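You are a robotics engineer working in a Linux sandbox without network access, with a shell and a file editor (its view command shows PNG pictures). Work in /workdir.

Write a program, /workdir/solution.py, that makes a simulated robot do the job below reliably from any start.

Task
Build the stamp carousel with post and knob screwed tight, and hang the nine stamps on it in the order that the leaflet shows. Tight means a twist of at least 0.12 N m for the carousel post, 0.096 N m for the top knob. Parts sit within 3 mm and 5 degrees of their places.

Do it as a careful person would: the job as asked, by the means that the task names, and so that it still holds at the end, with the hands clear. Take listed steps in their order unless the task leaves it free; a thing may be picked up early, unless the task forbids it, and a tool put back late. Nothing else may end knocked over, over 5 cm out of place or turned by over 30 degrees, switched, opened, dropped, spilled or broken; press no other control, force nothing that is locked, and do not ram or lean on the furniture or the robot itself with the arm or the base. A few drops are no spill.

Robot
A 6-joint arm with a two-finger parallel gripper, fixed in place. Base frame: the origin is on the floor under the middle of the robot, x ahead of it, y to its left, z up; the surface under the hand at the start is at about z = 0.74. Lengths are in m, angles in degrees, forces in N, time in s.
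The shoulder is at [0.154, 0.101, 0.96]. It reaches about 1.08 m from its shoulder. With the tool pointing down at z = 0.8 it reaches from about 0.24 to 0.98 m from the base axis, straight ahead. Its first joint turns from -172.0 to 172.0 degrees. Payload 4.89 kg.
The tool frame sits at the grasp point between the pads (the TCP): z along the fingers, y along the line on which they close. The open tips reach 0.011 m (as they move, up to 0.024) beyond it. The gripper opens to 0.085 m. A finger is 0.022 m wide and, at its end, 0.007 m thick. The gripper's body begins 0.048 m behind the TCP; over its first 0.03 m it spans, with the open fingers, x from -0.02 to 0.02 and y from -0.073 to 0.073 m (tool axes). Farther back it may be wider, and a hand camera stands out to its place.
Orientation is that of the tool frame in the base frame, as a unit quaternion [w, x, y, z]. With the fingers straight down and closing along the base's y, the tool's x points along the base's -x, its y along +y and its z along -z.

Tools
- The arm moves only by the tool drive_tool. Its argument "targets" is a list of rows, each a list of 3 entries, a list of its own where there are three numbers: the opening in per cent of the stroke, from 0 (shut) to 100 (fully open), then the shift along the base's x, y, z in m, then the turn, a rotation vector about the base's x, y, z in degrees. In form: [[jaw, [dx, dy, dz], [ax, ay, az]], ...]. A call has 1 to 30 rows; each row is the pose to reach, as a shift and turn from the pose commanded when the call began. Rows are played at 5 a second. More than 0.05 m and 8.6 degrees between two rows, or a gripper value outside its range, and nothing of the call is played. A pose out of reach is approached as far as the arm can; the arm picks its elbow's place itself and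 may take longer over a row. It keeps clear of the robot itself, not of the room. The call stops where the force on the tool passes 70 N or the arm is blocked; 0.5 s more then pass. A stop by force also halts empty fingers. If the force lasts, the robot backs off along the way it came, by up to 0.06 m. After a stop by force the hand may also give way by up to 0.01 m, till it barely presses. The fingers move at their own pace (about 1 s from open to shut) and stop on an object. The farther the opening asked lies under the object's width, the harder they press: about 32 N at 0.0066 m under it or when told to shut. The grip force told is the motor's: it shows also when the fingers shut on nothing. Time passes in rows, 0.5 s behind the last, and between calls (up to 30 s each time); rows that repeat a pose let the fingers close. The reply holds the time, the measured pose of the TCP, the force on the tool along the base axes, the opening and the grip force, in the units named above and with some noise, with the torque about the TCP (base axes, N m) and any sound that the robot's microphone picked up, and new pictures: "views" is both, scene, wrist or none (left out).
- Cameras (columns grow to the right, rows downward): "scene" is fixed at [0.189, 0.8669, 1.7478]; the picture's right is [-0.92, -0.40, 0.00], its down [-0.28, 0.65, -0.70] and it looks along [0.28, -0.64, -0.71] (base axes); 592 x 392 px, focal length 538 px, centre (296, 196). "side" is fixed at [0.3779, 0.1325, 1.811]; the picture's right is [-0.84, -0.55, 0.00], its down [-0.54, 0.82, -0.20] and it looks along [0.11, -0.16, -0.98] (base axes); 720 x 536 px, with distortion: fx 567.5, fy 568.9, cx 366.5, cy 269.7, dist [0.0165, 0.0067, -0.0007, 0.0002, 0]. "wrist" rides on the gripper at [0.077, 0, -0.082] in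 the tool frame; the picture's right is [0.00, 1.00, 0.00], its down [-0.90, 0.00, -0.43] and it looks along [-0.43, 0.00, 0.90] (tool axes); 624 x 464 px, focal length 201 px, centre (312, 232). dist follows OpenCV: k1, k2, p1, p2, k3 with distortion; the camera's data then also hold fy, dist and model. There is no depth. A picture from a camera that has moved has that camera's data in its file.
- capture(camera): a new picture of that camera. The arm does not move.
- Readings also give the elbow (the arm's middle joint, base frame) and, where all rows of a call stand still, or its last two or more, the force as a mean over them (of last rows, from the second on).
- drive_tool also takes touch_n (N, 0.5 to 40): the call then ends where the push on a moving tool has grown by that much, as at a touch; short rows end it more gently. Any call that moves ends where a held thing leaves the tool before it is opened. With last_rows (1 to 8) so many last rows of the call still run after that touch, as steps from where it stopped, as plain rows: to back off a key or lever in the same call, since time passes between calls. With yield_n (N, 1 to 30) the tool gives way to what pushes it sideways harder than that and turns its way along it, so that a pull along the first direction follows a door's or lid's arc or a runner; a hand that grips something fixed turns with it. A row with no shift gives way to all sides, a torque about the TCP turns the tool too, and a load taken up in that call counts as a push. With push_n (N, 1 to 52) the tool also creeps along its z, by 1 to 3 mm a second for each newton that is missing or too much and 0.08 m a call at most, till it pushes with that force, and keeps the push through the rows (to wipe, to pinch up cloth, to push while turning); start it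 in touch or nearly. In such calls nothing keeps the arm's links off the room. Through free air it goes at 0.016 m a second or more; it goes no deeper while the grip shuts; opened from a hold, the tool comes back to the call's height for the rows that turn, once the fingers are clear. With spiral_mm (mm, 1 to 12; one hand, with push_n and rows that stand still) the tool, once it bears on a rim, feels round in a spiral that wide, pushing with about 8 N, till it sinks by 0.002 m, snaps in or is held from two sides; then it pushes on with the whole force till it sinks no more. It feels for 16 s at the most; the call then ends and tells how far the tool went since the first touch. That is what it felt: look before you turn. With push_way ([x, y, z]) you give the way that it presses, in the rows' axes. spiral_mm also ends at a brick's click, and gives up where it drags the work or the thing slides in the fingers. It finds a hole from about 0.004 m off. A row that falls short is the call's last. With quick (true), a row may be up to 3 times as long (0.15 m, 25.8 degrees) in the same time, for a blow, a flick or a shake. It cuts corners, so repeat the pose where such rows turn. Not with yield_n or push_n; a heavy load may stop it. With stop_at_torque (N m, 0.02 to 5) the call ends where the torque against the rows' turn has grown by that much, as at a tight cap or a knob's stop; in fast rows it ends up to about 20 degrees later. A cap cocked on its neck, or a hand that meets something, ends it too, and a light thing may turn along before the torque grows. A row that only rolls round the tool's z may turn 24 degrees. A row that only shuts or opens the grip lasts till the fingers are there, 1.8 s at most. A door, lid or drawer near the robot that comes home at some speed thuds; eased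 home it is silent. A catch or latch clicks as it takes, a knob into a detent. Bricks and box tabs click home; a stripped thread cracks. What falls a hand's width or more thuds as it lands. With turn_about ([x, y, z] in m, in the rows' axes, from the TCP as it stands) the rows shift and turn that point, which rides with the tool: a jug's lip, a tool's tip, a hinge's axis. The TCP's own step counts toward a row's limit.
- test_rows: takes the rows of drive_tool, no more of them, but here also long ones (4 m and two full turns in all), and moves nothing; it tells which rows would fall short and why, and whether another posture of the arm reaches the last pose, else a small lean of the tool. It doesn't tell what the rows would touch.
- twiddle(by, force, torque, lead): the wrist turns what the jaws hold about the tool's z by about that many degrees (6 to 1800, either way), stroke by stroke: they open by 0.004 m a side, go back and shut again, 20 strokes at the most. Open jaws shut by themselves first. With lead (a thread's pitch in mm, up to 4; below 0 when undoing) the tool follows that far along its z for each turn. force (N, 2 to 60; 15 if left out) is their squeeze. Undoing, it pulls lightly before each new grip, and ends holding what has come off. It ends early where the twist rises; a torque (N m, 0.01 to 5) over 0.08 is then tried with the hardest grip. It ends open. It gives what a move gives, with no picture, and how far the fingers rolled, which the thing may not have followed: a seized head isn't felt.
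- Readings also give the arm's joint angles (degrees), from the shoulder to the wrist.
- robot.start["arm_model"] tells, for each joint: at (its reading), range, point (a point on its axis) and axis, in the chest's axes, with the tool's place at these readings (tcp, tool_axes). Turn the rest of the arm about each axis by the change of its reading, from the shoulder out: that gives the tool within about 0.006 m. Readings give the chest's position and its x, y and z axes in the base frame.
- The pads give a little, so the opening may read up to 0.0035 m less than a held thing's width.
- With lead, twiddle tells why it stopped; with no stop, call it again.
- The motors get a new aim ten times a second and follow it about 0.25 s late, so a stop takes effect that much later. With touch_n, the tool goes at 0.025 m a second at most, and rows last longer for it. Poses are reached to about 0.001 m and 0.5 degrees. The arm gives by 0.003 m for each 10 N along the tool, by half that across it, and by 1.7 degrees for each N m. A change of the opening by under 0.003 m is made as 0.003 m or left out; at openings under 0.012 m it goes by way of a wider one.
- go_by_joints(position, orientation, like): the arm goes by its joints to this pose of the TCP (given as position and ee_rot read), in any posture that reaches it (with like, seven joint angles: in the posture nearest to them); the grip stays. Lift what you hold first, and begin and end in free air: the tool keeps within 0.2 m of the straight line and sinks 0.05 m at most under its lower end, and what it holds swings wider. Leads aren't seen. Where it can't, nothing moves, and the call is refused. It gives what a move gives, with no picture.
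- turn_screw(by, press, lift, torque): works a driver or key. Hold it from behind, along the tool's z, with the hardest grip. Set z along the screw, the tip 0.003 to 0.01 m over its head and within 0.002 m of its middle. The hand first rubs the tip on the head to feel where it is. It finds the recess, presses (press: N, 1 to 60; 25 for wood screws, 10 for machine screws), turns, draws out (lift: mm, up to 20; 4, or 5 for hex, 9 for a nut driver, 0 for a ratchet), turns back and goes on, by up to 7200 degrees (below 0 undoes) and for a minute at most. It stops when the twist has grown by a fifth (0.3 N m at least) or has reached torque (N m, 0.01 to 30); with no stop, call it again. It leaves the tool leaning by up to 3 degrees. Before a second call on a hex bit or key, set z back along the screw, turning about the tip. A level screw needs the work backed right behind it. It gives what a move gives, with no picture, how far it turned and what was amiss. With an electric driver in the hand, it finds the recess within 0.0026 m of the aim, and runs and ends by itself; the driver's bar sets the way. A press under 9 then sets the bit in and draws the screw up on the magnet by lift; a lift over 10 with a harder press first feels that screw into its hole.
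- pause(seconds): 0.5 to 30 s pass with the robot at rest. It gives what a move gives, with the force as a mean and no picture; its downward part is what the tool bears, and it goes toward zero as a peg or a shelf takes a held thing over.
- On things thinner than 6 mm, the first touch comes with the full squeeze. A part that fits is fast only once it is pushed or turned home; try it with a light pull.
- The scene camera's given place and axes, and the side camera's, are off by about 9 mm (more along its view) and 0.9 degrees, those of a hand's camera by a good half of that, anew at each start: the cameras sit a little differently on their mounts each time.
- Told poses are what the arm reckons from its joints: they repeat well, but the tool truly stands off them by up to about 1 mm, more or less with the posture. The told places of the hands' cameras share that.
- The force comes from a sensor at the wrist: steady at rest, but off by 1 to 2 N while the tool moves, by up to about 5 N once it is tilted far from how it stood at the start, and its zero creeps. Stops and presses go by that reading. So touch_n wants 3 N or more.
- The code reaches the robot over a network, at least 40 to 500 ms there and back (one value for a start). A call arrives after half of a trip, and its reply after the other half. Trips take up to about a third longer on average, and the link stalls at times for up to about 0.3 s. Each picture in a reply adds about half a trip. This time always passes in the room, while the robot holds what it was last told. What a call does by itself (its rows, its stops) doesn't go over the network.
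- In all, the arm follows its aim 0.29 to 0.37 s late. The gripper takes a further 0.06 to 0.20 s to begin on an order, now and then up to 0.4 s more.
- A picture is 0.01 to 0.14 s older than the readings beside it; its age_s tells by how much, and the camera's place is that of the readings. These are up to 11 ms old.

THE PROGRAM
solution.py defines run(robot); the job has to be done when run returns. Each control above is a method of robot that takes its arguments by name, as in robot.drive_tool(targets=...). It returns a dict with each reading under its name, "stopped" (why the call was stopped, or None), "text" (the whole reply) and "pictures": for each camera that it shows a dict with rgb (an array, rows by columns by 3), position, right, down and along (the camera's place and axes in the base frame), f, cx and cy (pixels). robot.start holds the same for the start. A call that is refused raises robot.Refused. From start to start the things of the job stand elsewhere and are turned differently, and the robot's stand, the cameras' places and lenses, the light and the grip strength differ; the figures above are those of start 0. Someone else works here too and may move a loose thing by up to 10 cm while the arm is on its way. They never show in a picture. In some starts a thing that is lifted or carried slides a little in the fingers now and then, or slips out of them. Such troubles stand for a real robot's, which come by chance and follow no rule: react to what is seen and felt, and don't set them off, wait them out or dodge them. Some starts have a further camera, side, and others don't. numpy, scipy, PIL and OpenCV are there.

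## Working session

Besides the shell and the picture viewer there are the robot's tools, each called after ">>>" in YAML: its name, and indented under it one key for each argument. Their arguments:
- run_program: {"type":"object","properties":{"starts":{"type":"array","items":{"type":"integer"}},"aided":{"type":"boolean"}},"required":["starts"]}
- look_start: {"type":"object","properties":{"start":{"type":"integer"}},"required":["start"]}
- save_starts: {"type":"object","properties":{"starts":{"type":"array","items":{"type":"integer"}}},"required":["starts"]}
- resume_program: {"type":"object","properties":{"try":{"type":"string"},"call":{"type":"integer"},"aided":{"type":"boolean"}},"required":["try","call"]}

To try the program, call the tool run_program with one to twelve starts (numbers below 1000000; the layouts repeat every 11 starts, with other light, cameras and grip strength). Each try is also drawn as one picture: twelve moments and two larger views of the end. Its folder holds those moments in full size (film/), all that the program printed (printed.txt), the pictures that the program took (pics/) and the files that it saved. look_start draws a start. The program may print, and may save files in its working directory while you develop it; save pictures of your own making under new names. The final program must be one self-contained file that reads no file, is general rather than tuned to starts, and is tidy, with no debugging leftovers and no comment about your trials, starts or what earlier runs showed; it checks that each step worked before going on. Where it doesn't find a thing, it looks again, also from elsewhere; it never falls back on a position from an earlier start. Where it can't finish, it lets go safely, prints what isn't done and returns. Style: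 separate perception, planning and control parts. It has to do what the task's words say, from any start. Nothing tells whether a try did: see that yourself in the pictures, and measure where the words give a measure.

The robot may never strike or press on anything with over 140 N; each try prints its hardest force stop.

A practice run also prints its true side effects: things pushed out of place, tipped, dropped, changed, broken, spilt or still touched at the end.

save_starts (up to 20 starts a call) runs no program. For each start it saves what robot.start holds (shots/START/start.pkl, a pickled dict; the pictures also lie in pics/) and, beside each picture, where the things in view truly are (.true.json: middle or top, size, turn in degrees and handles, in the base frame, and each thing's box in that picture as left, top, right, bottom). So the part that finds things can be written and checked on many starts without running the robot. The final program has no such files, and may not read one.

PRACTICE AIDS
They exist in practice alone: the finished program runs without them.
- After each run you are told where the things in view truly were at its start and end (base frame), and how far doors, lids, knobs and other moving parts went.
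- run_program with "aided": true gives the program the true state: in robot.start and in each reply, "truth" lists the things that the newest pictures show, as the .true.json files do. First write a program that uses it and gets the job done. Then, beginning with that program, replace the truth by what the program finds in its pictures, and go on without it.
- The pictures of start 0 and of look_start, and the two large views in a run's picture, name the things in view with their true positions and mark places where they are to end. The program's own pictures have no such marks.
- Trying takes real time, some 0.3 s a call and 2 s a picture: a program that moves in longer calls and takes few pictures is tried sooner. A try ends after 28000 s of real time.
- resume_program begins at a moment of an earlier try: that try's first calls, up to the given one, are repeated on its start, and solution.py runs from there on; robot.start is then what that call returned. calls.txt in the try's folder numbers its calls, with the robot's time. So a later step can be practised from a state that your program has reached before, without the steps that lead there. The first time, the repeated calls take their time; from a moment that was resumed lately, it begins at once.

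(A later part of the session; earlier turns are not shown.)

```bash
cd /workdir && cat src/c_find.py
```

```text
def probes(shape, poses, eye):
    """For each pose, points that lie on the part's colour and points that lie just beside it."""
    origins, axes = poses[:, None, :3, 3], poses[:, None, :3, 2]
    if isinstance(shape, Disc):
        on = np.vstack([ring(share * shape.radius, 3 * MM, count) for share, count in ((0.5, 6), (0.93, 19))])
        return apply(poses, on), apply(poses, ring(shape.radius + 6 * MM, 0, 19))
    ray = unit(origins + axes * shape.height / 2 - eye)
    sideways = unit(np.cross(axes, ray) + 1e-6)
    lengthways = np.cross(ray, sideways)
    low, high = np.minimum(shape.painted, shape.height)
    heights = np.linspace(low, high, 19)[1::2, None]
    spine, radii = origins + heights * axes, shape.radius_at(heights)
    if shape is FOOT:
        turns = ring(1.0, 0.0, 16)
        return origins + (shape.radius - 5 * MM) * turns + 10 * MM * UP, origins + (shape.radius + 7 * MM) * turns
    on = [spine + side * radii * sideways for side in (-0.65, 0, 0.65)]
    beside = [spine + side * (shape.radius + 4 * MM) * sideways for side in (-1, 1)]
    facing = np.abs((axes * ray).sum(-1, keepdims=True))
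    for height, way in ((0, -1), (shape.height, 1)):
        end = origins + height * axes + way * (facing * shape.radius + 4 * MM) * lengthways
        beside += [end + side * shape.radius * sideways for side in (-0.7, -0.25, 0.25, 0.7)]
        if low <= height <= high:
            on.append(origins + height * axes + way * (0.7 * facing * shape.radius_at(height) - 2 * MM) * lengthways)
    return np.concatenate(on, 1), np.concatenate(beside, 1)


def colour_at(looks, colour, points_of):
    """How much of that colour the unhidden points show, and how many points are unhidden."""
    hits = seen = 0.0
    for view, cover in looks:
        points = points_of(view)
        pixels = view.project(points)
        weights = (sample(cover, pixels) < points[..., 2] - 5 * MM) * np.minimum(0.3 / length(points - view.eye), 1) ** 2
        hits = hits + (weights * sample(view.share(colour), pixels)).mean(-1)
        seen = seen + weights.mean(-1)
    return hits / (seen + 0.02), seen


def streak(looks, shape, poses):
    """Near 1 where the pictures show a streak of the part's width, whatever its colour."""
    heights = np.linspace(0, shape.height, 33)[1::2, None]
    spine = poses[:, None, :3, 3] + heights * poses[:, None, :3, 2]
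    hits = seen = 0.0
    for view, cover in looks:
        aside = (shape.radius_at(heights) + 3.5 * MM) * unit(np.cross(poses[:, None, :3, 2], spine - view.eye))
        pixels = view.project(np.stack([spine - aside, spine, spine + aside]))
        left, middle, right = sample(view.image, pixels)
        contrast = np.minimum(length(middle - left), length(middle - right)) - 0.5 * length(left - right)
        weights = (sample(cover, pixels) < spine[..., 2]).all(0)
        hits = hits + (weights * np.clip(contrast / 20, 0, 1)).mean(-1)
        seen = seen + weights.mean(-1)
    return hits / (seen + 0.15)


def likeness(looks, part, poses):
    """Near 1 where the pictures show the part's colour within its outline and not beside it."""
    if part.colour == "mirror":
        return streak(looks, part.shape, poses)
    points = {view: probes(part.shape, poses, view.eye) for view, _ in looks}
    on, seen = colour_at(looks, part.colour, lambda view: points[view][0])
    beside, _ = colour_at(looks, part.colour, lambda view: points[view][1])
    return (on - beside) * np.minimum(seen / 0.2, 1)


def looks_at(views, place, others):
    """The views that have a place well within the picture, with what covers it in each."""
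    return [(view, view.cover(others)) for view in views
            if np.all(np.abs(view.project(place) - view.centre) < view.centre - 4)]


def best_spin(looks, disc, pose):
    """The disc's pose, spun so that its keyholes lie on edges."""
    spins = np.arange(0, disc.slot_pitch, 1.5)
    poses, scores = pose @ frame(np.zeros(3), spins), np.zeros(len(spins))
    in_holes = length(disc.edges[0][:, :2]) < disc.radius - 2 * MM
    for view, cover in looks:
        for i, spun in enumerate(poses):
            points, outward = (v[in_holes] for v in disc.outline(apply(invert(spun), view.eye[None])[0]))
            pixels, normals = edge_pixels(view, spun, points, outward)
            steps = np.minimum(view.steps(pixels, normals, 1.0)[1].max(1), 40)
            scores[i] += (steps - 10) @ (sample(cover, pixels) < spun[2, 3] + 7 * MM)
    return poses[np.argmax(scores)]


def settle(looks, shape, pose, free):
    """Fits a part to the pictures' edges, freely or at its height and lean. Returns its pose and the edges' support."""
    pivot = pose[:3, 3] + pose[:3, 2] * shape.height / 2
    axes = frame(pivot, bearing(pose[:3, 2]))

    def posed(x):
        return axes @ rigid(x[:3], x[3:]) @ invert(axes) @ pose

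    lift, roll, tip = (8 * MM, 8, 8) if free else (1.5 * MM, 0, 2) if is_lying(pose) else (0, 0, 0)
    fitted, support = fit_edges(lambda x: [(*look, shape, posed(x)) for look in looks],
                                np.zeros(6), [10 * MM, 10 * MM, lift, roll, tip, 15], (4, 3, 2, 1.5))
    return posed(fitted), support


def rate(looks, part, pose, free=False):
    """Fits a part from that pose on. Returns the fitted pose and a rating up to 2."""
    near = sorted(looks, key=lambda look: length(look[0].eye - pose[:3, 3]))[:5]
    if free:
        pose, _ = settle(near, part.shape, pose, free)
    if isinstance(part.shape, Disc):
        pose = best_spin(near, part.shape, pose)
    pose, support = settle(near, part.shape, pose, free)
    by_colour = 0.5 if part.colour == "mirror" else 1.0
    rating = by_colour * likeness(looks, part, pose[None])[0] + (2 - by_colour) * support
    return pose, rating - 0.001 * lean_of(pose) - 0.1 * free


def best_rated(fits):
    return max(fits, key=lambda fit: fit[1], default=(None, 0.0))


def key_height(shape):
    """The height on a shape's axis where its colour shows best."""
    return shape.grips[-1, 0] if shape in (STAMP, POST) else shape.height / 2


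def likely_keys(looks, part, others, keys, count):
    """Of the points, those that by their colour are likeliest to be the part's key point."""
    shape = part.shape
    core = ring(0.7 * shape.radius if shape.radius > 30 * MM else 3 * MM, 0, 5)
    keys = keys[colour_at(looks, part.colour, lambda view: keys[:, None] + core[:2])[0] > 0.15]
    core, halo = keys[:, None] + core, keys[:, None] + ring(shape.radius + 9 * MM, 0, 7)
    inner, seen = colour_at(looks, part.colour, lambda view: core)
    promise = (inner - 0.7 * colour_at(looks, part.colour, lambda view: halo)[0]) * np.minimum(seen / 0.2, 1)
    for other in others:
        promise[other.shape.distance(apply(invert(other.pose), keys)) < 3 * MM] = 0
    order = np.argsort(-promise)[:count]
    return keys[order[promise[order] > 0.1]]


def poses_through(keys, shape, lean):
    """The poses at that lean, in all directions, that have their key point at one of the keys."""
    step = 360 if lean % 180 == 0 else 30 if lean <= 30 else 4 if shape is POST else 10
    return (frame(keys[:, None], np.arange(0, 360, step), lean) @ frame(-key_height(shape) * UP)).reshape(-1, 4, 4)


def best_fit(looks, part, poses, free=False):
    """Fits the part from the likeliest of the poses on. Returns the best pose and its rating."""
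    if not len(poses):
        return None, 0.0
    ambiguous = part.shape is POST or (part.shape is KNOB and (free or is_lying(poses[0])))
    apart = 15 * MM if part.shape is POST else 6 * MM
    leaders = front_runners(apply(poses, part.shape.ends), likeness(looks, part, poses), apart, 14 if ambiguous else 3 + 2 * free)
    return best_rated(rate(looks, part, poses[index], free) for index in leaders)


def search(looks, part, others, places):
    """Looks for a part at rest on any of the places. Returns its pose and a rating up to 2."""
    shape, fits = part.shape, []
    for lean in shape.rests:
        lift = shape.rest_height(lean) + key_height(shape) * np.cos(np.radians(lean))
        keys = likely_keys(looks, part, others, places + lift * UP, 300 if lean % 180 else 3000)
        fits.append(best_fit(looks, part, poses_through(keys, shape, lean)) if len(keys) else (None, 0.0))
    return best_rated(fits)


def search_perched(looks, part, others, places):
    """Looks for a part that lies or leans on other things anywhere over the places."""
    shape = part.shape
    heights = np.arange(8, 41 if isinstance(shape, Disc) else 81, 5) * MM
    keys = likely_keys(looks, part, others, (places[:, None] + np.outer(heights, UP)).reshape(-1, 3), 150)
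    if not len(keys):
        return None, 0.0
    leans = (0, 75, 83, 90, 97) if shape is POST else (0, 12, 24, 60, 75, 90, 105, 120, 180)
    poses = []
    for leaning in (poses_through(keys, shape, lean) for lean in leans if lean <= max(shape.rests) + 30):
        lowest = leaning[:, 2, 3] - shape.rest_height(lean_of(leaning[0]))
        poses.append(leaning[lowest > places[:, 2].min() - 4 * MM])
    return best_fit(looks, part, np.concatenate(poses), free=True)


def front_runners(ends, scores, apart, count):
    """The indices of the few best poses whose ends lie apart from each other's."""
    scores = np.where(scores > scores.max() - 0.25, scores, -np.inf)
    for _ in range(count):
        best = np.argmax(scores)
        if scores[best] > 0.1:
            yield best
        scores[length(ends - ends[best]).max(1) < apart] = -np.inf


def fit_grip(view, part, expected):
    """How the part lies in the tool frame, by the picture. Returns that and the edges' support."""
    shape, look = part.shape, (view, view.cover())
    pads = np.array([0, 0, 14 * MM])
    lever = length(apply(expected, shape.skin) - pads).max()

    def gripped(x):
        return frame(pads + x[..., :3], 0, x[..., 3]) @ frame(-pads) @ expected @ frame(np.zeros(3), x[..., 4])

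    def merit(slides):
        poses = view.tool @ gripped(slides)
        colour = 0.0 if part.colour == "mirror" else likeness([look], part, poses)
        return edge_match(*look, shape, poses) + 0.5 * colour - length(slides * [15, 0, 15, 0.01, 0.005])

    def refined(start, reaches):
        return fit_edges(lambda x: [(*look, shape, view.tool @ gripped(x))], start, [2 * MM, 0.5 * MM, 2 * MM, 2, 3], reaches)

    aside = refined(np.zeros(5), (4, 3, 2))[0][1]
    shifts = np.array(list(itertools.product(np.arange(-8, 9), [aside / MM], np.arange(-6, 11), [0], [0]))) * MM
    slides = shifts + np.outer(np.arange(-24, 24, min(np.degrees(1.3 * MM / lever), 2.0)), [0, 0, 0, 1, 0])[:, None]
    ends = apply(gripped(slides), shape.ends).reshape(-1, 2, 3)
    leaders = list(front_runners(ends, np.ravel([merit(group) for group in slides]), 2 * MM, 5))
    fits = [refined(start, (2, 1.5, 1.5)) for start in [np.zeros(5), *slides.reshape(-1, 5)[leaders]]]
    fitted, support = max(fits, key=lambda fit: merit(fit[0][None])[0])
    return gripped(fitted), support


def calibrate(sight, views, parts, height, free):
    """Fits the camera's seat on its mount, the board's height and the parts' places together.

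    free: how far the seat may change, as three shifts and three turns about the tool's axes.
    Returns the board's height.
    """
    mount, to_camera = sight.mount, views[0].told[:3, :3].T @ views[0].tool[:3, :3]
    looks = [looks_at(views, part.middle, [p for p in parts if p is not part]) for part in parts]
    poses = [part.pose for part in parts]

    def arrange(x):
        sight.mount = mount @ rigid(to_camera @ x[:3], to_camera @ x[3:6])
        for part, pose, (dx, dy, spin) in zip(parts, poses, x[7:].reshape(-1, 3)):
            part.pose = frame([dx, dy, x[6]]) @ pose @ frame(np.zeros(3), spin)
        return [(*look, part.shape, part.pose) for part, seen in zip(parts, looks) for look in seen]

    spread = [*free, free[2]] + [8 * MM, 8 * MM, 2] * len(parts)
    fitted, support = fit_edges(arrange, np.zeros(len(spread)), spread, (12, 9, 6, 4, 2.5, 1.5, 1.5))
    arrange(fitted)
    return height + fitted[6], support


def corners_of(edges):
    """Where each of the board's edges meets the next."""
    normals = np.array([edge.pose[:2, 0] for edge in edges])
    offsets = np.array([edge.pose[:2, 0] @ edge.pose[:2, 3] for edge in edges])
    return np.array([np.linalg.solve(normals[[k - 1, k]], offsets[[k - 1, k]]) for k in range(4)])


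def grid(low, high, step):
    xs, ys = (np.arange(low[i], high[i], step) for i in range(2))
    return np.stack(np.meshgrid(xs, ys, [0.0], indexing="ij"), -1)[:, :, 0]


def largest_patch(mask):
    patches, count = ndimage.label(mask)
    return patches == 1 + np.argmax(np.bincount(patches.ravel(), minlength=2)[1:]) if count else mask


def find_board(view):
    """The green board's colour and the corners of what the view shows of it, or None."""
    points = grid((0.1, -1.0), (1.3, 1.0), 4 * MM) + (TABLE_HEIGHT + BOARD_THICKNESS) * UP
    pixels = view.project(points)
    colours = sample(view.image, pixels)
    red, green, blue = np.moveaxis(colours, -1, 0)
    mask = (green > 1.22 * red) & (green > 1.04 * blue) & (green > 30) & (sample(view.cover(), pixels) == 0)
    mask = largest_patch(ndimage.binary_opening(mask, iterations=2))
    if mask.sum() < 600:
        return None
    corners = cv2.boxPoints(cv2.minAreaRect(points[mask][:, :2].astype(np.float32)))
    return np.median(colours[mask], 0), corners.astype(float)


class Bench:
    """The board, the bare table round it, and how high the things beyond may stand."""

    CELL = 5 * MM

    def __init__(self, corners, height):
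        self.height = height
        self.centre = np.append(corners.mean(0), height)
        sides = sorted(np.diff(corners[:3], axis=0), key=length)
        self.half = length(np.array(sides)) / 2
        self.board = frame(self.centre * [1, 1, 0], wrap(bearing(sides[0]), 180))
        self.cells = grid(self.centre - (0.45, 0.85, 0), self.centre + (0.6, 0.85, 0), self.CELL)
        self.bare = self.inset(self.cells) > -0.10
        self.relief = self.surface(self.cells)
        self.front = bearing(self.board[:3, 0]) + 180

    def edges(self):
        turns = [(90 * k, self.half[k % 2], self.half[1 - k % 2]) for k in range(4)]
        return [Part("board", Edge(along), "board", self.board @ frame(out * heading(turn) + self.height * UP, turn))
                for turn, out, along in turns]

    def inset(self, points):
        """How far within the board's edge the points lie."""
        return (self.half - np.abs(apply(invert(self.board), points)[..., :2])).min(-1)

    def surface(self, points):
        return self.height - BOARD_THICKNESS * (self.inset(points) < 0)

    def _look_up(self, values, points):
        return sample(values, ((points - self.cells[0, 0]) / self.CELL)[..., 1::-1])

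    def clearance(self, points):
        """Height of the points over the table and what stands beyond its bare part."""
        return points[..., 2] - self._look_up(self.relief, points)

    def places(self, step, near=None, within=np.inf):
        """Points of the board and the bare table where a part could rest."""
        points = grid(self.cells[0, 0], self.cells[-1, -1], step).reshape(-1, 3)
        points = points[self._look_up(self.bare, points)]
        if near is not None:
            points = points[length((points - near)[:, :2]) < within]
        return points + np.outer(self.surface(points), UP)

    def survey(self, views):
        """Marks the bare table. The leaflet leans back on it, other things count as walls, its edge as a slope."""
        points = self.cells + self.surface(self.cells)[..., None] * UP
        ground, paper = np.zeros((2,) + points.shape[:2], bool)
        for view in views:
            pixels = view.project(points)
            shown = (sample(view.cover(), pixels) == 0) & (length(points - view.eye) < 0.6)
            lit = sample(view.image[..., 1], pixels) > 0.8 * view.sight.palette.board_colour[1]
            ground |= shown & lit & (sample(view.share("wood"), pixels) > 0.7)
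            paper |= shown & (sample(view.share("white"), pixels) > 0.7)
        ground = ndimage.binary_opening(ground | (self.inset(points) > -0.01), iterations=2)
        self.bare = ndimage.binary_fill_holes(ndimage.binary_closing(largest_patch(ground), np.ones((15, 15))))
        ahead, across = np.moveaxis(apply(invert(self.board), self.cells)[..., :2], -1, 0)
        beside_board = np.abs(across) < self.half[1]
        off_table = np.max([way * axis - np.percentile(way * axis[self.bare], 99.5)
                            for axis in (ahead, across) for way in (-1, 1)], 0)
        things = ndimage.binary_opening(~self.bare & (off_table < -0.01), iterations=2)
        heights = np.where(things, 0.11 + 0.5 * self.CELL * ndimage.distance_transform_edt(~self.bare), 0)
        rise = np.clip(np.maximum(ndimage.maximum_filter(heights, 9), off_table - 0.04), 0, 0.2) * (ahead > -self.half[0])
        depth = leaflet_depth(paper & ~self.bare & beside_board & (ahead > self.half[0]), ahead, across)
        rise = np.where(np.isnan(depth), rise, np.clip(1.8 * (depth + 0.01), 0, 0.28))
        self.relief = self.surface(self.cells) + rise


def leaflet_depth(paper, ahead, across):
    """How far each cell lies behind the leaflet's lower edge; NaN away from the leaflet."""
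    paper = largest_patch(ndimage.binary_closing(paper, iterations=2))
    columns = np.flatnonzero(paper.sum(0) > 6)
    if len(columns) < 20:
        return np.full(paper.shape, np.nan)
    front = paper[:, columns].argmax(0), columns
    starts = ahead[front] - np.linspace(-0.4, 0.4, 81)[:, None] * across[front]
    inliers = np.abs(starts - np.percentile(starts, 25, axis=1, keepdims=True)) < 6 * MM
    on_edge = inliers[np.argmax(inliers.sum(1))]
    sideways = across[front][on_edge]
    depth = ahead - np.polyval(np.polyfit(sideways, ahead[front][on_edge], 1), across)
    return np.where((across > sideways.min() - 0.04) & (across < sideways.max() + 0.04) & (depth > -0.03), depth, np.nan)


class Scene:
    """Where all parts are believed to be. A pose of None marks a part that has to be found."""

    FOUND, SURE = 1.05, 1.55

    def __init__(self, bench, parts):
        self.bench, self.parts = bench, parts
        self.upset = False

    def others(self, part):
        return [other for other in self.parts if other.pose is not None and other is not part]

    def lost(self):
        return [part for part in self.parts if part.pose is None]

    def carousel(self):
        return [part for part in self.parts if not part.loose and part.shape is not PEG]

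    def _search(self, part, views, others, near, within):
        """The best pose and its rating. After a mishap, parts may also lie on one another."""
        looks = [(view, view.cover(others)) for view in views]
        best = search(looks, part, others, self.bench.places(4 * MM if near is None else 3 * MM, near, within))
        if self.upset and len(views) > 1 and part.loose:
            if best[0] is not None:
                best = best_rated([best, rate(looks, part, best[0], free=True)])
            if best[1] < self.SURE:
                places = [self.bench.places(5 * MM, near, within)]
                for disc in (other for other in self.carousel() if isinstance(other.shape, Disc)):
                    plate = self.bench.places(5 * MM, disc.middle, disc.shape.radius + 0.01)
                    places.append(plate * [1, 1, 0] + (disc.pose[2, 3] + Disc.PLATE) * UP)
                best = best_rated([best, search_perched(looks, part, others, np.vstack(places))])
        return best

    def find(self, part, views, near=None, within=np.inf):
        """The part's pose by these views, away from its believed place, or None."""
        pose, rating = self._search(part, views, self.others(None), near, within)
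        return pose if rating > self.FOUND else None

    def follow(self, part, views, within=0.17):
        """Finds a part anew round its believed place. Returns whether it is still there."""
        believed, others = part.pose, self.others(part)
        kept, kept_rating = rate([(view, view.cover(others)) for view in views], part, believed)
        found = self._search(part, views, others, part.middle, within)
        part.pose, rating = best_rated([(kept, kept_rating + 0.05), found])
        if rating < self.FOUND:
            part.pose = None
            return False
        ends = apply(part.pose, part.shape.ends), apply(believed, part.shape.ends)
        ways = (1, -1) if part.shape is SPACER else (1,)
        return min(length(ends[0][::way] - ends[1]).max() for way in ways) < 5 * MM

    def shows(self, views, part):
        """Whether the part is at its believed place; None if the views do not tell."""
        near = [view for view in views if length(view.eye - part.middle) < 0.42]
        looks = looks_at(near, part.middle, self.others(part))
        if not looks:
            return None
        _, seen = colour_at(looks, part.colour, lambda view: probes(part.shape, part.pose[None], view.eye)[0])
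        if seen[0] < 0.5:
            return None
        if likeness(looks, part, part.pose[None])[0] > (0.1 if part.shape is POST else 0.3):
            return True
        pose, support = settle(looks, part.shape, part.pose, False)
        return bool(support > 0.65 and length(pose[:3, 3] - part.pose[:3, 3]) < 3 * MM)

    def review(self, views, near=None, skip=None):
        """Follows up loose parts that have been moved, or that have turned up near a place."""
        loose = [part for part in self.parts if part.loose and part is not skip]
        there = {part: part.pose is not None and self.shows(views, part) for part in loose}
        for part in loose:
            if there[part] is False:
                part.pose = None
        for part in loose:
            if part.pose is None:
                part.pose = self.find(part, views)
            elif there[part] is None and near is not None and length(part.middle - near) < 0.22:
                pose = self.find(part, views, near, 0.09)
                part.pose = part.pose if pose is None else pose

    def measure(self, views, part, starts=((0, 0, 0),)):
        """How far a mounted part is seen from its believed place, and a rating up to 2.

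        The fit begins from each of `starts`, and the first is preferred.
        """
        looks = looks_at(views, part.middle, self.others(part))
        play, fits = 1.5 * MM if part.shape is STAMP else 0.3 * MM, []
        for start in starts if looks else ():
            shift, support = fit_edges(lambda x: [(*look, part.shape, frame(x) @ part.pose) for look in looks],
                                       start, [play, play, 2 * MM], (3, 2, 1.5, 1.5))
            colour = likeness(looks, part, (frame(shift) @ part.pose)[None])[0]
            fits.append((shift, support + colour - 0.1 * bool(fits)))
        return best_rated(fits) if fits else (np.zeros(3), 0.0)

    def follow_carousel(self, views, least=0.0):
        """Follows the foot, and all that is on it, where it has slid by over `least`. Returns whether it has."""
        carousel = self.carousel()
        foot, strangers = carousel[0], [part for part in self.others(None) if part not in carousel]
        wide = [part for part in carousel if part.shape.radius > 30 * MM]

        def fit(start):
            moved = {part: replace(part, pose=frame(start) @ part.pose) for part in carousel}
            looks = [(view, view.cover(strangers + [moved[other] for other in carousel if other is not part]), part)
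                     for view in views for part in wide]
            return fit_edges(lambda x: [(view, cover, part.shape, frame(x) @ part.pose) for view, cover, part in looks],
                             start, [3 * MM, 3 * MM, 0], (6, 4, 3, 2, 1.5))

        shift, support = fit(np.zeros(3))
        if support < 0.5:
            anchor = wide[1] if len(wide) > 1 else foot
            places = self.bench.places(4 * MM, foot.middle, 0.15) * [1, 1, 0] + anchor.pose[2, 3] * UP
            pose, _ = search([(view, view.cover(strangers)) for view in views], anchor, strangers, places)
            if pose is not None:
                shift, support = fit((pose - anchor.pose)[:3, 3] * [1, 1, 0])
        slid = support >= 0.5 and length(shift) > least
        for part in carousel if slid else ():
            part.pose = frame(shift) @ part.pose
        return slid

    def follow_turn(self, views, disc, stamps):
        """Follows a mounted disc's turning, by its keyholes and the stamps that hang in them."""
        centre, group = disc.pose[:3, 3].copy(), [disc, *stamps]
        looks = [looks_at(views, part.middle, self.others(part)) for part in group]
        if not looks[0]:
            return
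        spins = np.arange(-90, 90.1, 1.0)
        scores = sum((likeness(seen, stamp, about(centre, spins) @ stamp.pose)
                      for stamp, seen in zip(stamps, looks[1:]) if seen), -0.001 * np.abs(spins))
        starts = [0.0]
        if scores.max() > 0.5:
            starts.insert(0, spins[np.argmax(scores)])
        else:
            spun = best_spin(looks[0], disc.shape, disc.pose)
            starts.append(wrap(bearing(spun[:3, 0]) - bearing(disc.pose[:3, 0]), disc.shape.slot_pitch))

        def arrange(x):
            motion = frame(x[1:]) @ about(centre, x[0])
            return [(*look, part.shape, motion @ part.pose) for part, seen in zip(group, looks) for look in seen]

        spread = [3, 0.3 * MM, 0.3 * MM, MM]
        (spin, *_), support = best_rated(fit_edges(arrange, [start, 0, 0, 0], spread, (4, 3, 2, 1.5)) for start in starts)
        if support > 0.3:
            for part in group:
                part.pose = about(centre, spin) @ part.pose
```

```bash
cd /workdir && cat src/d_plan.py src/e_control.py
```

```text
# ======================================================================================
# Planning
# ======================================================================================

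YAWS = np.arange(-210.0, 181.0, 15.0)
LEAST_GAP = 3 * MM
ROOMY_GAP = 14 * MM
CEILING = 0.34
CARRY_HEIGHT = 0.085
HOVER = 0.025
RELEASE = 18 * MM


class Reach:
    """The arm's kinematics in its working posture, from the model that the robot gives."""

    def __init__(self, start):
        model = start["arm_model"]
        points, side = np.array(model["point"]), np.array(model["axis"][1])
        self.shoulder = points[0] + start["chest position"]
        self.upper_arm, self.forearm = (length(np.cross(points[b] - points[a], side)) for a, b in ((1, 3), (3, 4)))
        self.offset = (points[5] - points[0]) @ side
        self.wrist = length(np.cross(points[6] - points[5], model["axis"][6]))
        self.hand = (model["tcp"] - points[5]) @ model["axis"][6]
        self.limits = np.array(model["range"])[[0, 1, 3, 4, 5, 6]] + np.outer([10, 6, 14, 8, 0, 7], [1, -1])
        self.limits[4] = 25, 155

    def links(self, hands, slack=0.0):
        """Points along wrist and forearm for each hand pose, or None if one is out of reach.

        slack: how far the joints may go into the margin that is kept from their stops.
        """
        frames = hand_frame(hands)
        across, along = frames[:, :3, 0], frames[:, :3, 2]
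        outer = frames[:, :3, 3] - self.hand * along - self.shoulder
        swing = bearing(outer) - np.degrees(np.arcsin(np.minimum(self.offset / length(outer[:, :2]), 1)))
        ahead, side = heading(swing), heading(swing + 90)
        back = unit(np.cross(side, along))
        inner = outer + self.wrist * back
        out, high = (inner * ahead).sum(1), inner[:, 2]
        bend = np.arccos(np.clip((out ** 2 + high ** 2 - self.upper_arm ** 2 - self.forearm ** 2)
                                 / (2 * self.upper_arm * self.forearm), -1, 1))
        lift = np.arctan2(out, high) - np.arctan2(self.forearm * np.sin(bend), self.upper_arm + self.forearm * np.cos(bend))
        nod = lift + bend + np.arctan2((along * ahead).sum(1), -along[:, 2])
        roll = np.degrees(np.arctan2((np.cross(back, across) * along).sum(1), (back * across).sum(1)))
        roll = swing - hands[:, 3] + wrap(roll - swing + hands[:, 3])
        joints = np.stack([swing, *np.degrees([lift, bend, nod, np.arccos((side * along).sum(1))]), roll], 1)
        if np.any((joints < self.limits[:, 0] - slack) | (joints > self.limits[:, 1] + slack)):
            return None
        elbow = self.upper_arm * (np.sin(lift)[:, None] * ahead + np.cos(lift)[:, None] * UP)
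        end = inner - self.offset * side
        return self.shoulder + np.stack([outer, inner, end, 0.7 * end + 0.3 * elbow], 1)

    def within(self, hand):
        """The hand pose, drawn towards the shoulder as far as it takes to reach it."""
        inwards = unit((self.shoulder - hand[:3]) * [1, 1, 0])
        for drawn in np.arange(0, 0.3, 0.02):
            if self.links(shifted(hand, drawn * inwards)[None]) is not None:
                return shifted(hand, drawn * inwards)
        return hand


@functools.lru_cache(None)
def hand_points(opening):
    """Points over the hand and its camera in the tool frame, and the radius round each."""
    boxes = [[[[(x, y, z) for x in xs] for y in ys] for z in zs]
             for xs, ys, zs in (((60, 100), (-14, 14), (-75, -115)), ((-55, -30), (-20, 20), (-83, -125)))]
    blends = [np.linspace([1, 0], [0, 1], count) for count in (4, 2, 3)]
    points = np.einsum("ai,bj,ck,nijkx->nabcx", *blends, np.vstack([hand_blocks(opening), np.array(boxes) * MM]))
    points = np.unique(points.reshape(-1, 3).round(4), axis=0)
    body = np.outer(np.arange(-0.09, -0.22, -0.025), UP)
    return np.vstack([points, body]), np.concatenate([np.zeros(len(points)), np.full(len(body), 0.04)])


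def between(waypoints, step, turn):
    """Hand poses along straight lines through the waypoints, the first one left out."""
    poses = []
    for start, end in zip(waypoints, waypoints[1:]):
        change = end - start
        count = int(np.ceil(max(length(change[:3]) / step, length(change[3:]) / turn, 1)))
        poses.extend(np.linspace(start, end, count + 1)[1:])
    return np.array(poses)


def shifted(hand, shift):
    return hand + np.append(shift, [0, 0])


def drawn_back(hand, floor):
    """The pose from which the hand comes in along its fingers, and to which it draws back."""
    along = hand_frame(hand)[:3, 2]
    return shifted(hand, -along * np.clip((hand[2] - floor - 0.115) / along[2], 0.075, 0.14))


def pitch_for(grip, lean):
    """The hand's pitch nearest to straight down that gives a held part that lean."""
    upright = 180 + np.degrees(np.arctan2(grip[0, 2], grip[2, 2]))
    return min(wrap(upright - lean), wrap(upright + lean), key=abs)


def holding(grip, origin, yaws):
    """For each yaw, the hand pose that holds a part upright with its bottom at `origin`."""
    hands = np.array([[0, 0, 0, yaw, pitch_for(grip, 0)] for yaw in yaws], float)
    hands[:, :3] = origin - (hand_frame(hands) @ grip)[:, :3, 3]
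    return hands


def resting(load, spot, yaw, pitch):
    """The hand pose that rests the load with its middle over a spot."""
    hand = np.array([0, 0, 0, yaw, pitch], float)
    held = replace(load.part, pose=hand_frame(hand) @ load.grip)
    lowest = held.pose[2, 3] - held.shape.rest_height(lean_of(held.pose))
    return shifted(hand, spot - (*held.middle[:2], lowest))


def centred(grip, height):
    """The grip once the pads have brought the part's axis midway between them."""
    lean = np.degrees(np.arctan2(grip[0, 2], grip[2, 2]))
    leaning = frame((grip[:3, 3] + height * grip[:3, 2]) * [1, 0, 1], 0, lean)
    return leaning @ frame(-height * UP, bearing(leaning[:3, :3].T @ grip[:3, 0]))


@dataclass
class Load:
    """A part in the hand: its frame in the tool's, and the opening that holds it.

    A rough hold serves only to move the part, which may turn as the fingers close.
    """
    part: Part
    grip: np.ndarray
    width: float
    rough: bool = False


@dataclass
class Grasp:
    """Where the hand takes a part, how wide it comes, and how high on the part it closes."""
    hand: np.ndarray
    opening: float
    height: float
    load: Load


class Planner:
    """Chooses grasps, set-down places and routes that keep clear of all that is known."""

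    def __init__(self, reach, bench, parts):
        self.reach, self.bench, self.parts = reach, bench, parts

    @property
    def axis(self):
        return next(part for part in self.parts if part.shape is FOOT).pose[:3, 3]

    def gap(self, waypoints, opening, load=None, near=(), slack=0.0):
        """The least room round the hand and its load on the way; below 0 if it cannot go there.

        The table and the parts in `near` may be come close to; the load may end or begin on them.
        """
        hands = np.vstack([waypoints[0], *between(waypoints, 15 * MM, 8)])
        links = self.reach.links(hands, slack)
        if links is None:
            return -np.inf
        frames = hand_frame(hands)
        points, radii = hand_points(round(opening, 3))
        points = np.concatenate([apply(frames, points), links], 1).reshape(-1, 3)
        radii = np.tile(np.append(radii, np.full(links.shape[1], 0.062)), len(hands))
        carried = apply(frames @ load.grip, load.part.shape.skin) if load else np.zeros((1, 0, 3))
        ends, carried = carried[[0, -1]].reshape(-1, 3), carried.reshape(-1, 3)
        gaps = [np.min(self.bench.clearance(points) - radii) + 0.75 * ROOMY_GAP,
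                np.min(self.bench.clearance(carried), initial=1.0) + ROOMY_GAP]
        for part in self.parts:
            if part.pose is None or (load and part is load.part):
                continue
            allowance = 5 * MM if part in near else 0.0
            gaps.append(room(part, points, radii) + allowance)
            if not (allowance and room(part, ends) < LEAST_GAP):
                gaps.append(room(part, carried) + allowance)
        return min(gaps)

    def delivery_gap(self, waypoints, load, near=()):
        """The least room when the load is brought that way and let go, and the hand draws back."""
        leaving = [waypoints[-1], drawn_back(waypoints[-1], self.bench.height)]
        return min(self.gap(waypoints, load.width, load, near), self.gap(leaving, min(load.width + RELEASE, STROKE), near=near))

    def touching(self, part, pose):
        """The other parts that a part would touch at that pose."""
        skin = apply(pose, part.shape.skin)
        others = [other for other in self.parts if other.pose is not None and other is not part]
        return [other for other in others if room(other, skin) < 1.5 * LEAST_GAP]

    def route(self, start, goal, opening, load=None, lowest=0.0):
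        """Waypoints that rise, cross as low as is safe and come down on the goal."""
        floor, hang = self.bench.height, 0.03
        near = [part for part in self.parts if not part.loose]
        if load:
            near += self.touching(load.part, hand_frame(start) @ load.grip)
            hang = max(hand[2] - apply(hand_frame(hand) @ load.grip, load.part.shape.skin)[:, 2].min()
                       for hand in (start, goal))
        heights = floor + np.append(np.arange(max(CARRY_HEIGHT + hang, lowest), CEILING, 0.035), CEILING)
        sideways = unit(np.cross(goal[:3] - start[:3], UP))
        outwards = unit((start[:3] - self.axis) * [1, 1, 0])
        departures = [[start], [start, drawn_back(start, floor)]]
        departures += [[start] + [shifted(start, 6 * MM * UP + share * out * outwards) for share in (0, 1)]
                       for out in (0.06, 0.12)]
        departures.append([start, shifted(start * [1, 1, 1, 0.9, 0.5], 0.06 * UP)])

        def gap_near(way):
            return self.gap(way, opening, load, near, slack=4.0)

        cramped = min(gap_near([start, start]) - 0.5 * MM, 0)
        best, best_gap = None, LEAST_GAP
        for departure in departures:
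            for height in heights:
                first, last = (self.reach.within(shifted(hand, max(height - hand[2], 0) * UP))
                               for hand in (departure[-1], goal))
                if gap_near(departure + [first]) < cramped or gap_near([last, goal]) < 0:
                    continue
                detours = [[shifted((first + last) / 2, side * sideways)] for side in (0.07, -0.07, 0.15, -0.15)]
                for via in [[]] + detours:
                    gap = self.gap([first, *via, last], opening, load, slack=2.0)
                    if gap > best_gap:
                        best, best_gap = departure[1:] + [first, *via, last, goal], gap
                    if gap > ROOMY_GAP:
                        return best
            if best:
                return best
        raise Trouble("there is no free way for the hand")

    def grasps(self, part, pitches, handy_yaws, rough=False):
        """The free ways to take a part, the better ones first. On a standing part, pitches count from its axis."""
        shape, lean, toward = part.shape, lean_of(part.pose), bearing(part.pose[:3, 2])
        near, lying = [part, *self.touching(part, part.pose)], is_lying(part.pose)
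        floor = part.pose[2, 3] + (Disc.PLATE if isinstance(shape, Disc) else -shape.rest_height(lean))
        yaws = toward + np.arange(-360, 361, 180) if 8 < lean < 172 else YAWS
        holds = rough_holds(shape, lying) if rough else [(*shape.grips[-1 if lying else 0], 0)]
        options = []
        for (height, bite, width, skew), pitch, yaw in itertools.product(holds, pitches, yaws):
            point = part.pose[:3, 3] + height * part.pose[:3, 2]
            slant = np.radians(abs(pitch))
            bite = min(bite, (point[2] - floor - 1.5 * MM - 11 * MM * np.sin(slant)) / np.cos(slant))
            hand = np.array([*point, yaw + skew, pitch - (lean < 30) * lean * np.cos(np.radians(yaw - toward))])
            hand = shifted(hand, (bite - finger_tip(width)) * hand_frame(hand)[:3, 2])
            load = Load(part, invert(hand_frame(hand)) @ part.pose, width, rough)
            for spare in (22 * MM, 12 * MM):
                opening = min(width + spare, STROKE)
                gap = self.gap([drawn_back(hand, self.bench.height), hand], opening, near=near)
                if gap > LEAST_GAP:
                    awkward = np.abs(hand[3] - np.array(handy_yaws)).sum() / 120 + abs(pitch) / 15 + min(abs(skew), 20) / 10
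                    cost = awkward + 30 * abs(height - 0.4 * shape.height) - 400 * min(gap, ROOMY_GAP) - 100 * spare
                    options.append((cost, Grasp(hand, opening, height, load)))
                if gap > ROOMY_GAP / 2 or gap == -np.inf:
                    break
        return [grasp for _, grasp in sorted(options, key=lambda option: option[0])]

    def raising_grasps(self, part, handy_yaw):
        """The free ways to take a lying part so that a tilt of the hand stands it up."""
        half = lean_of(part.pose) / 2
        grasps = self.grasps(part, (-half, half, 8 - half, half - 8), [handy_yaw])
        grasps = [grasp for grasp in grasps if abs(pitch_for(grasp.load.grip, 0)) < 60]
        return sorted(grasps, key=lambda grasp: grasp.hand[4] > 0)

    def set_down(self, load, hand, lean):
        """A spot in the open and a hand pose that set the load down fit to be taken again, or None.

        With a lean of None the load is set down as it is held.
        """
        shape, pitch = load.part.shape, hand[4] if lean is None else pitch_for(load.grip, lean)
        if abs(pitch) > 75:
            return None
        held = hand_frame([0, 0, 0, 0, pitch]) @ load.grip
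        extent = shape.radius + length(held[:2, 2]) * shape.height / 2
        spots = self.bench.places(15 * MM)
        spots = spots[(self.bench.inset(spots) > extent + 5 * MM) & (length(spots - self.axis) > 0.15 + extent / 2)]
        others = [part for part in self.parts if part.pose is not None and part is not load.part]
        space = np.min([part.shape.distance(apply(invert(part.pose), spots + 0.01 * UP)) for part in others], 0) - extent
        far = np.maximum(spots[:, 0] - self.axis[0] - 0.05, 0) + np.maximum(length(spots[:, :2]) - 0.78, 0)
        costs = length(spots - hand[:3]) - 8 * np.minimum(space, 0.05) + 3 * far
        yaws = sorted(YAWS[::2], key=lambda yaw: abs(yaw - hand[3]))
        best, best_cost = None, np.inf
        for index, yaw in itertools.product([i for i in np.argsort(costs) if space[i] > 8 * MM][:120:3], yaws):
            cost = costs[index] + abs(yaw - hand[3]) / 2000
            if cost - 20 * ROOMY_GAP >= best_cost:
                continue
            placed = resting(load, spots[index], yaw, pitch)
            gap = self.delivery_gap([shifted(placed, 0.06 * UP), placed], load)
            cost -= 20 * min(gap, ROOMY_GAP)
            if gap > 2 * LEAST_GAP and cost < best_cost:
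                laid = replace(load.part, pose=hand_frame(placed) @ load.grip)
                if not is_lying(laid.pose) or self.without(load.part).raising_grasps(laid, yaw):
                    best, best_cost = (spots[index], placed), cost
        return best

    def without(self, part):
        return Planner(self.reach, self.bench, [other for other in self.parts if other is not part])

    def restaging(self, part, hand):
        """A grasp and a lean to set the part down at: upright if it can be, else a step towards it."""
        def grasps(*pitches, rough=False):
            return self.grasps(part, pitches, [hand[3]], rough)

        def options():
            if lean_of(part.pose) > 150:
                yield grasps(-45, 45), 90
            elif is_lying(part.pose):
                yield self.raising_grasps(part, hand[3]), 0
                yield grasps(0, -15, 15), None
            else:
                for pitches in ((0,), (-20, 20), (-35, 35), (-55, -70)):
                    yield grasps(*pitches), 0
            if not isinstance(part.shape, Disc):
                for pitches in ((0, -20, 20), (-35, 35, -48), (-60, -72)):
                    yield grasps(*pitches, rough=True), None

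        for free, lean in options():
            for grasp in free[:3]:
                plan = self.set_down(grasp.load, grasp.hand, lean)
                with contextlib.suppress(Trouble):
                    if plan and self.route(grasp.hand, shifted(plan[1], HOVER * UP), grasp.load.width, grasp.load):
                        return grasp, lean
        raise Trouble("there is no room to take it")


def rough_holds(shape, lying):
    """(height, bite, width, turn of the hand off the part's axis) of all holds that can move a part."""
    heights, skews = np.array([0.12, 0.5, 0.88]) * shape.height, (0, -20, 20) if lying else (0,)
    holds = [(height, 7 * MM, 2 * shape.radius_at(height), skew) for height in heights for skew in skews]
    if lying and shape in (STAMP, SPACER):
        holds += [(shape.height / 2, 7 * MM, shape.height + 2 * MM, skew) for skew in (75, 90, 105)]
    return holds


def best_of(ways, gaps, costs):
    """Of several ways, the one that is free and costs least."""
    gaps = np.array(gaps)
    if gaps.max() < LEAST_GAP:
        raise Trouble("something is in the way")
    return ways[np.argmin(np.where(gaps >= LEAST_GAP, costs - 300 * np.clip(gaps, 0, ROOMY_GAP), np.inf))]


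def room(part, points, radii=0.0):
    """The least distance between a part and a set of points or balls."""
    radii = np.broadcast_to(radii, len(points))
    close = length(points - part.middle) < part.shape.radius + part.shape.height / 2 + radii + 2 * ROOMY_GAP
    return np.min(part.shape.distance(apply(invert(part.pose), points[close])) - radii[close], initial=2 * ROOMY_GAP)


# ======================================================================================
# Control
# ======================================================================================

class Arm:
    """Moves the hand, keeps the latest readings and watches over what it holds."""

    ROWS_PER_CALL = 20

    def __init__(self, robot, sight):
        self.robot, self.sight, self.reply = robot, sight, robot.start
        self.opening = STROKE
        self.load = None

    @property
    def tool(self):
        return tool_frame(self.reply)

    @property
    def hand(self):
        tool, joints = self.tool, self.reply["joint angles"]
        rough_yaw = joints[0] - joints[-1]
        yaw = rough_yaw + wrap(bearing(tool[:3, 1]) - 90 - rough_yaw)
        return np.array([*tool[:3, 3], yaw, np.degrees(np.arctan2(tool[:3, 2] @ heading(yaw), -tool[2, 2]))])

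    @property
    def load_pose(self):
        return self.tool @ self.load.grip

    def _call(self, control, **arguments):
        try:
            self.reply = getattr(self.robot, control)(**arguments)
        except self.robot.Refused as refusal:
            raise Trouble(f"the robot refused: {refusal}") from refusal
        stopped = self.reply["stopped"] or ("out of reach" if "out of reach" in self.reply["text"] else "")
        if self.load and ("left the tool" in stopped or self.reply["width"] < self.load.width - 6 * MM):
            self.load = None
            raise Trouble("it slipped out of the fingers")
        return stopped

    def _row(self, shift=(0, 0, 0), turn=(0, 0, 0)):
        return [float(100 * self.opening / STROKE), [float(v) for v in shift], [float(v) for v in turn]]

    def _play(self, hands, **options):
        """Plays the poses as rows. Returns why it was stopped, or an empty text."""
        for first in range(0, len(hands), self.ROWS_PER_CALL):
            tool, frames = self.tool, hand_frame(hands[first:first + self.ROWS_PER_CALL])
            turns = Rotation.from_matrix(frames[:, :3, :3] @ tool[:3, :3].T).as_rotvec(degrees=True)
            rows = [self._row(shift, turn) for shift, turn in zip(frames[:, :3, 3] - tool[:3, 3], turns)]
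            stopped = self._call("drive_tool", targets=rows + rows[-1:], **options)
            if stopped:
                return stopped
        return ""

    def move(self, waypoints, step=0.035):
        """Goes through free air, pausing at each corner so as not to cut it."""
        hands, here = [], self.hand
        for waypoint in waypoints:
            if waypoint is waypoints[-1] or np.any(np.abs(waypoint - here) > [MM, MM, MM, 0.5, 0.5]):
                hands += [*between([here, waypoint], step, 7.5), waypoint, waypoint]
                here = waypoint
        stopped = self._play(np.array(hands[:-1]))
        if stopped or length(self.hand[:3] - here[:3]) > 5 * MM:
            raise Trouble(f"the hand did not get to its goal: {stopped}")

    def trim(self, goal):
        """Sets the hand exactly on a pose that it is already close to."""
        for _ in range(3):
            if np.all(np.abs(goal - self.hand) < [0.25 * MM, 0.25 * MM, MM, 0.4, 0.25]):
                return
            self.move([goal], 0.02)

    def feel(self, goal, force=4.0, step=4 * MM):
        """Goes slowly to the goal or up to a touch. Returns whether it touched."""
        return bool(self._play(between([self.hand, goal], step, 3), touch_n=force))

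    def wriggle_down(self, width):
        """Feels round in a spiral, pressing lightly downwards, until the load sinks."""
        self._call("drive_tool", targets=[self._row()] * 3, push_n=6, push_way=[0, 0, -1], spiral_mm=width / MM)

    def set_opening(self, opening):
        """Opens or shuts the fingers in place. Returns the width between them."""
        self.load, self.opening = None, min(opening, STROKE)
        self._call("drive_tool", targets=[self._row()] * 3)
        return self.reply["width"]

    def look(self):
        self._call("drive_tool", targets=[self._row()], views="wrist")
        return View(self.reply, self.sight)

    def twiddle(self, angle, lead, torque):
        """Turns what is between the fingers clockwise, stroke by stroke. Returns why it stopped early, if it did."""
        self.load = None
        stopped = self._call("twiddle", by=angle, force=20, torque=torque, lead=lead)
        self.opening = self.reply["width"]
        return stopped

    def wrench(self, axis, angle, torque):
        """Turns clockwise about the vertical through a point, up to the torque."""
        rows = [self._row(turn=(0, 0, -turned)) for turned in np.linspace(0, angle, 31)[1:]]
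        pivot = (axis - self.hand[:3]) * [1, 1, 0]
        self._call("drive_tool", targets=rows, turn_about=pivot.tolist(), stop_at_torque=torque)

    def twist(self, axis):
        """The torque about the vertical through a point, as the wrist reads it."""
        return self.reply["wrist_torque"][2] + np.cross(self.hand[:3] - axis, self.reply["ft_force"])[2]

    def tighten(self, axis, angle):
        """Turns clockwise in small steps until the twist leaps at the thread's end. Returns the twist it held."""
        slack, twists = self.twist(axis), []
        for _ in range(int(angle / 2)):
            pivot = (axis - self.hand[:3]) * [1, 1, 0]
            rows = [self._row(turn=(0, 0, -turned)) for turned in (1, 2, 2, 2)]
            self._call("drive_tool", targets=rows, turn_about=pivot.tolist())
            twists.append(self.twist(axis) - slack)
            if len(twists) > 1 and twists[-1] > min(np.median(twists[:-1]) + 0.13, 0.36):
                break
        return np.convolve(twists, [0.5, 0.5], "valid").max()
```

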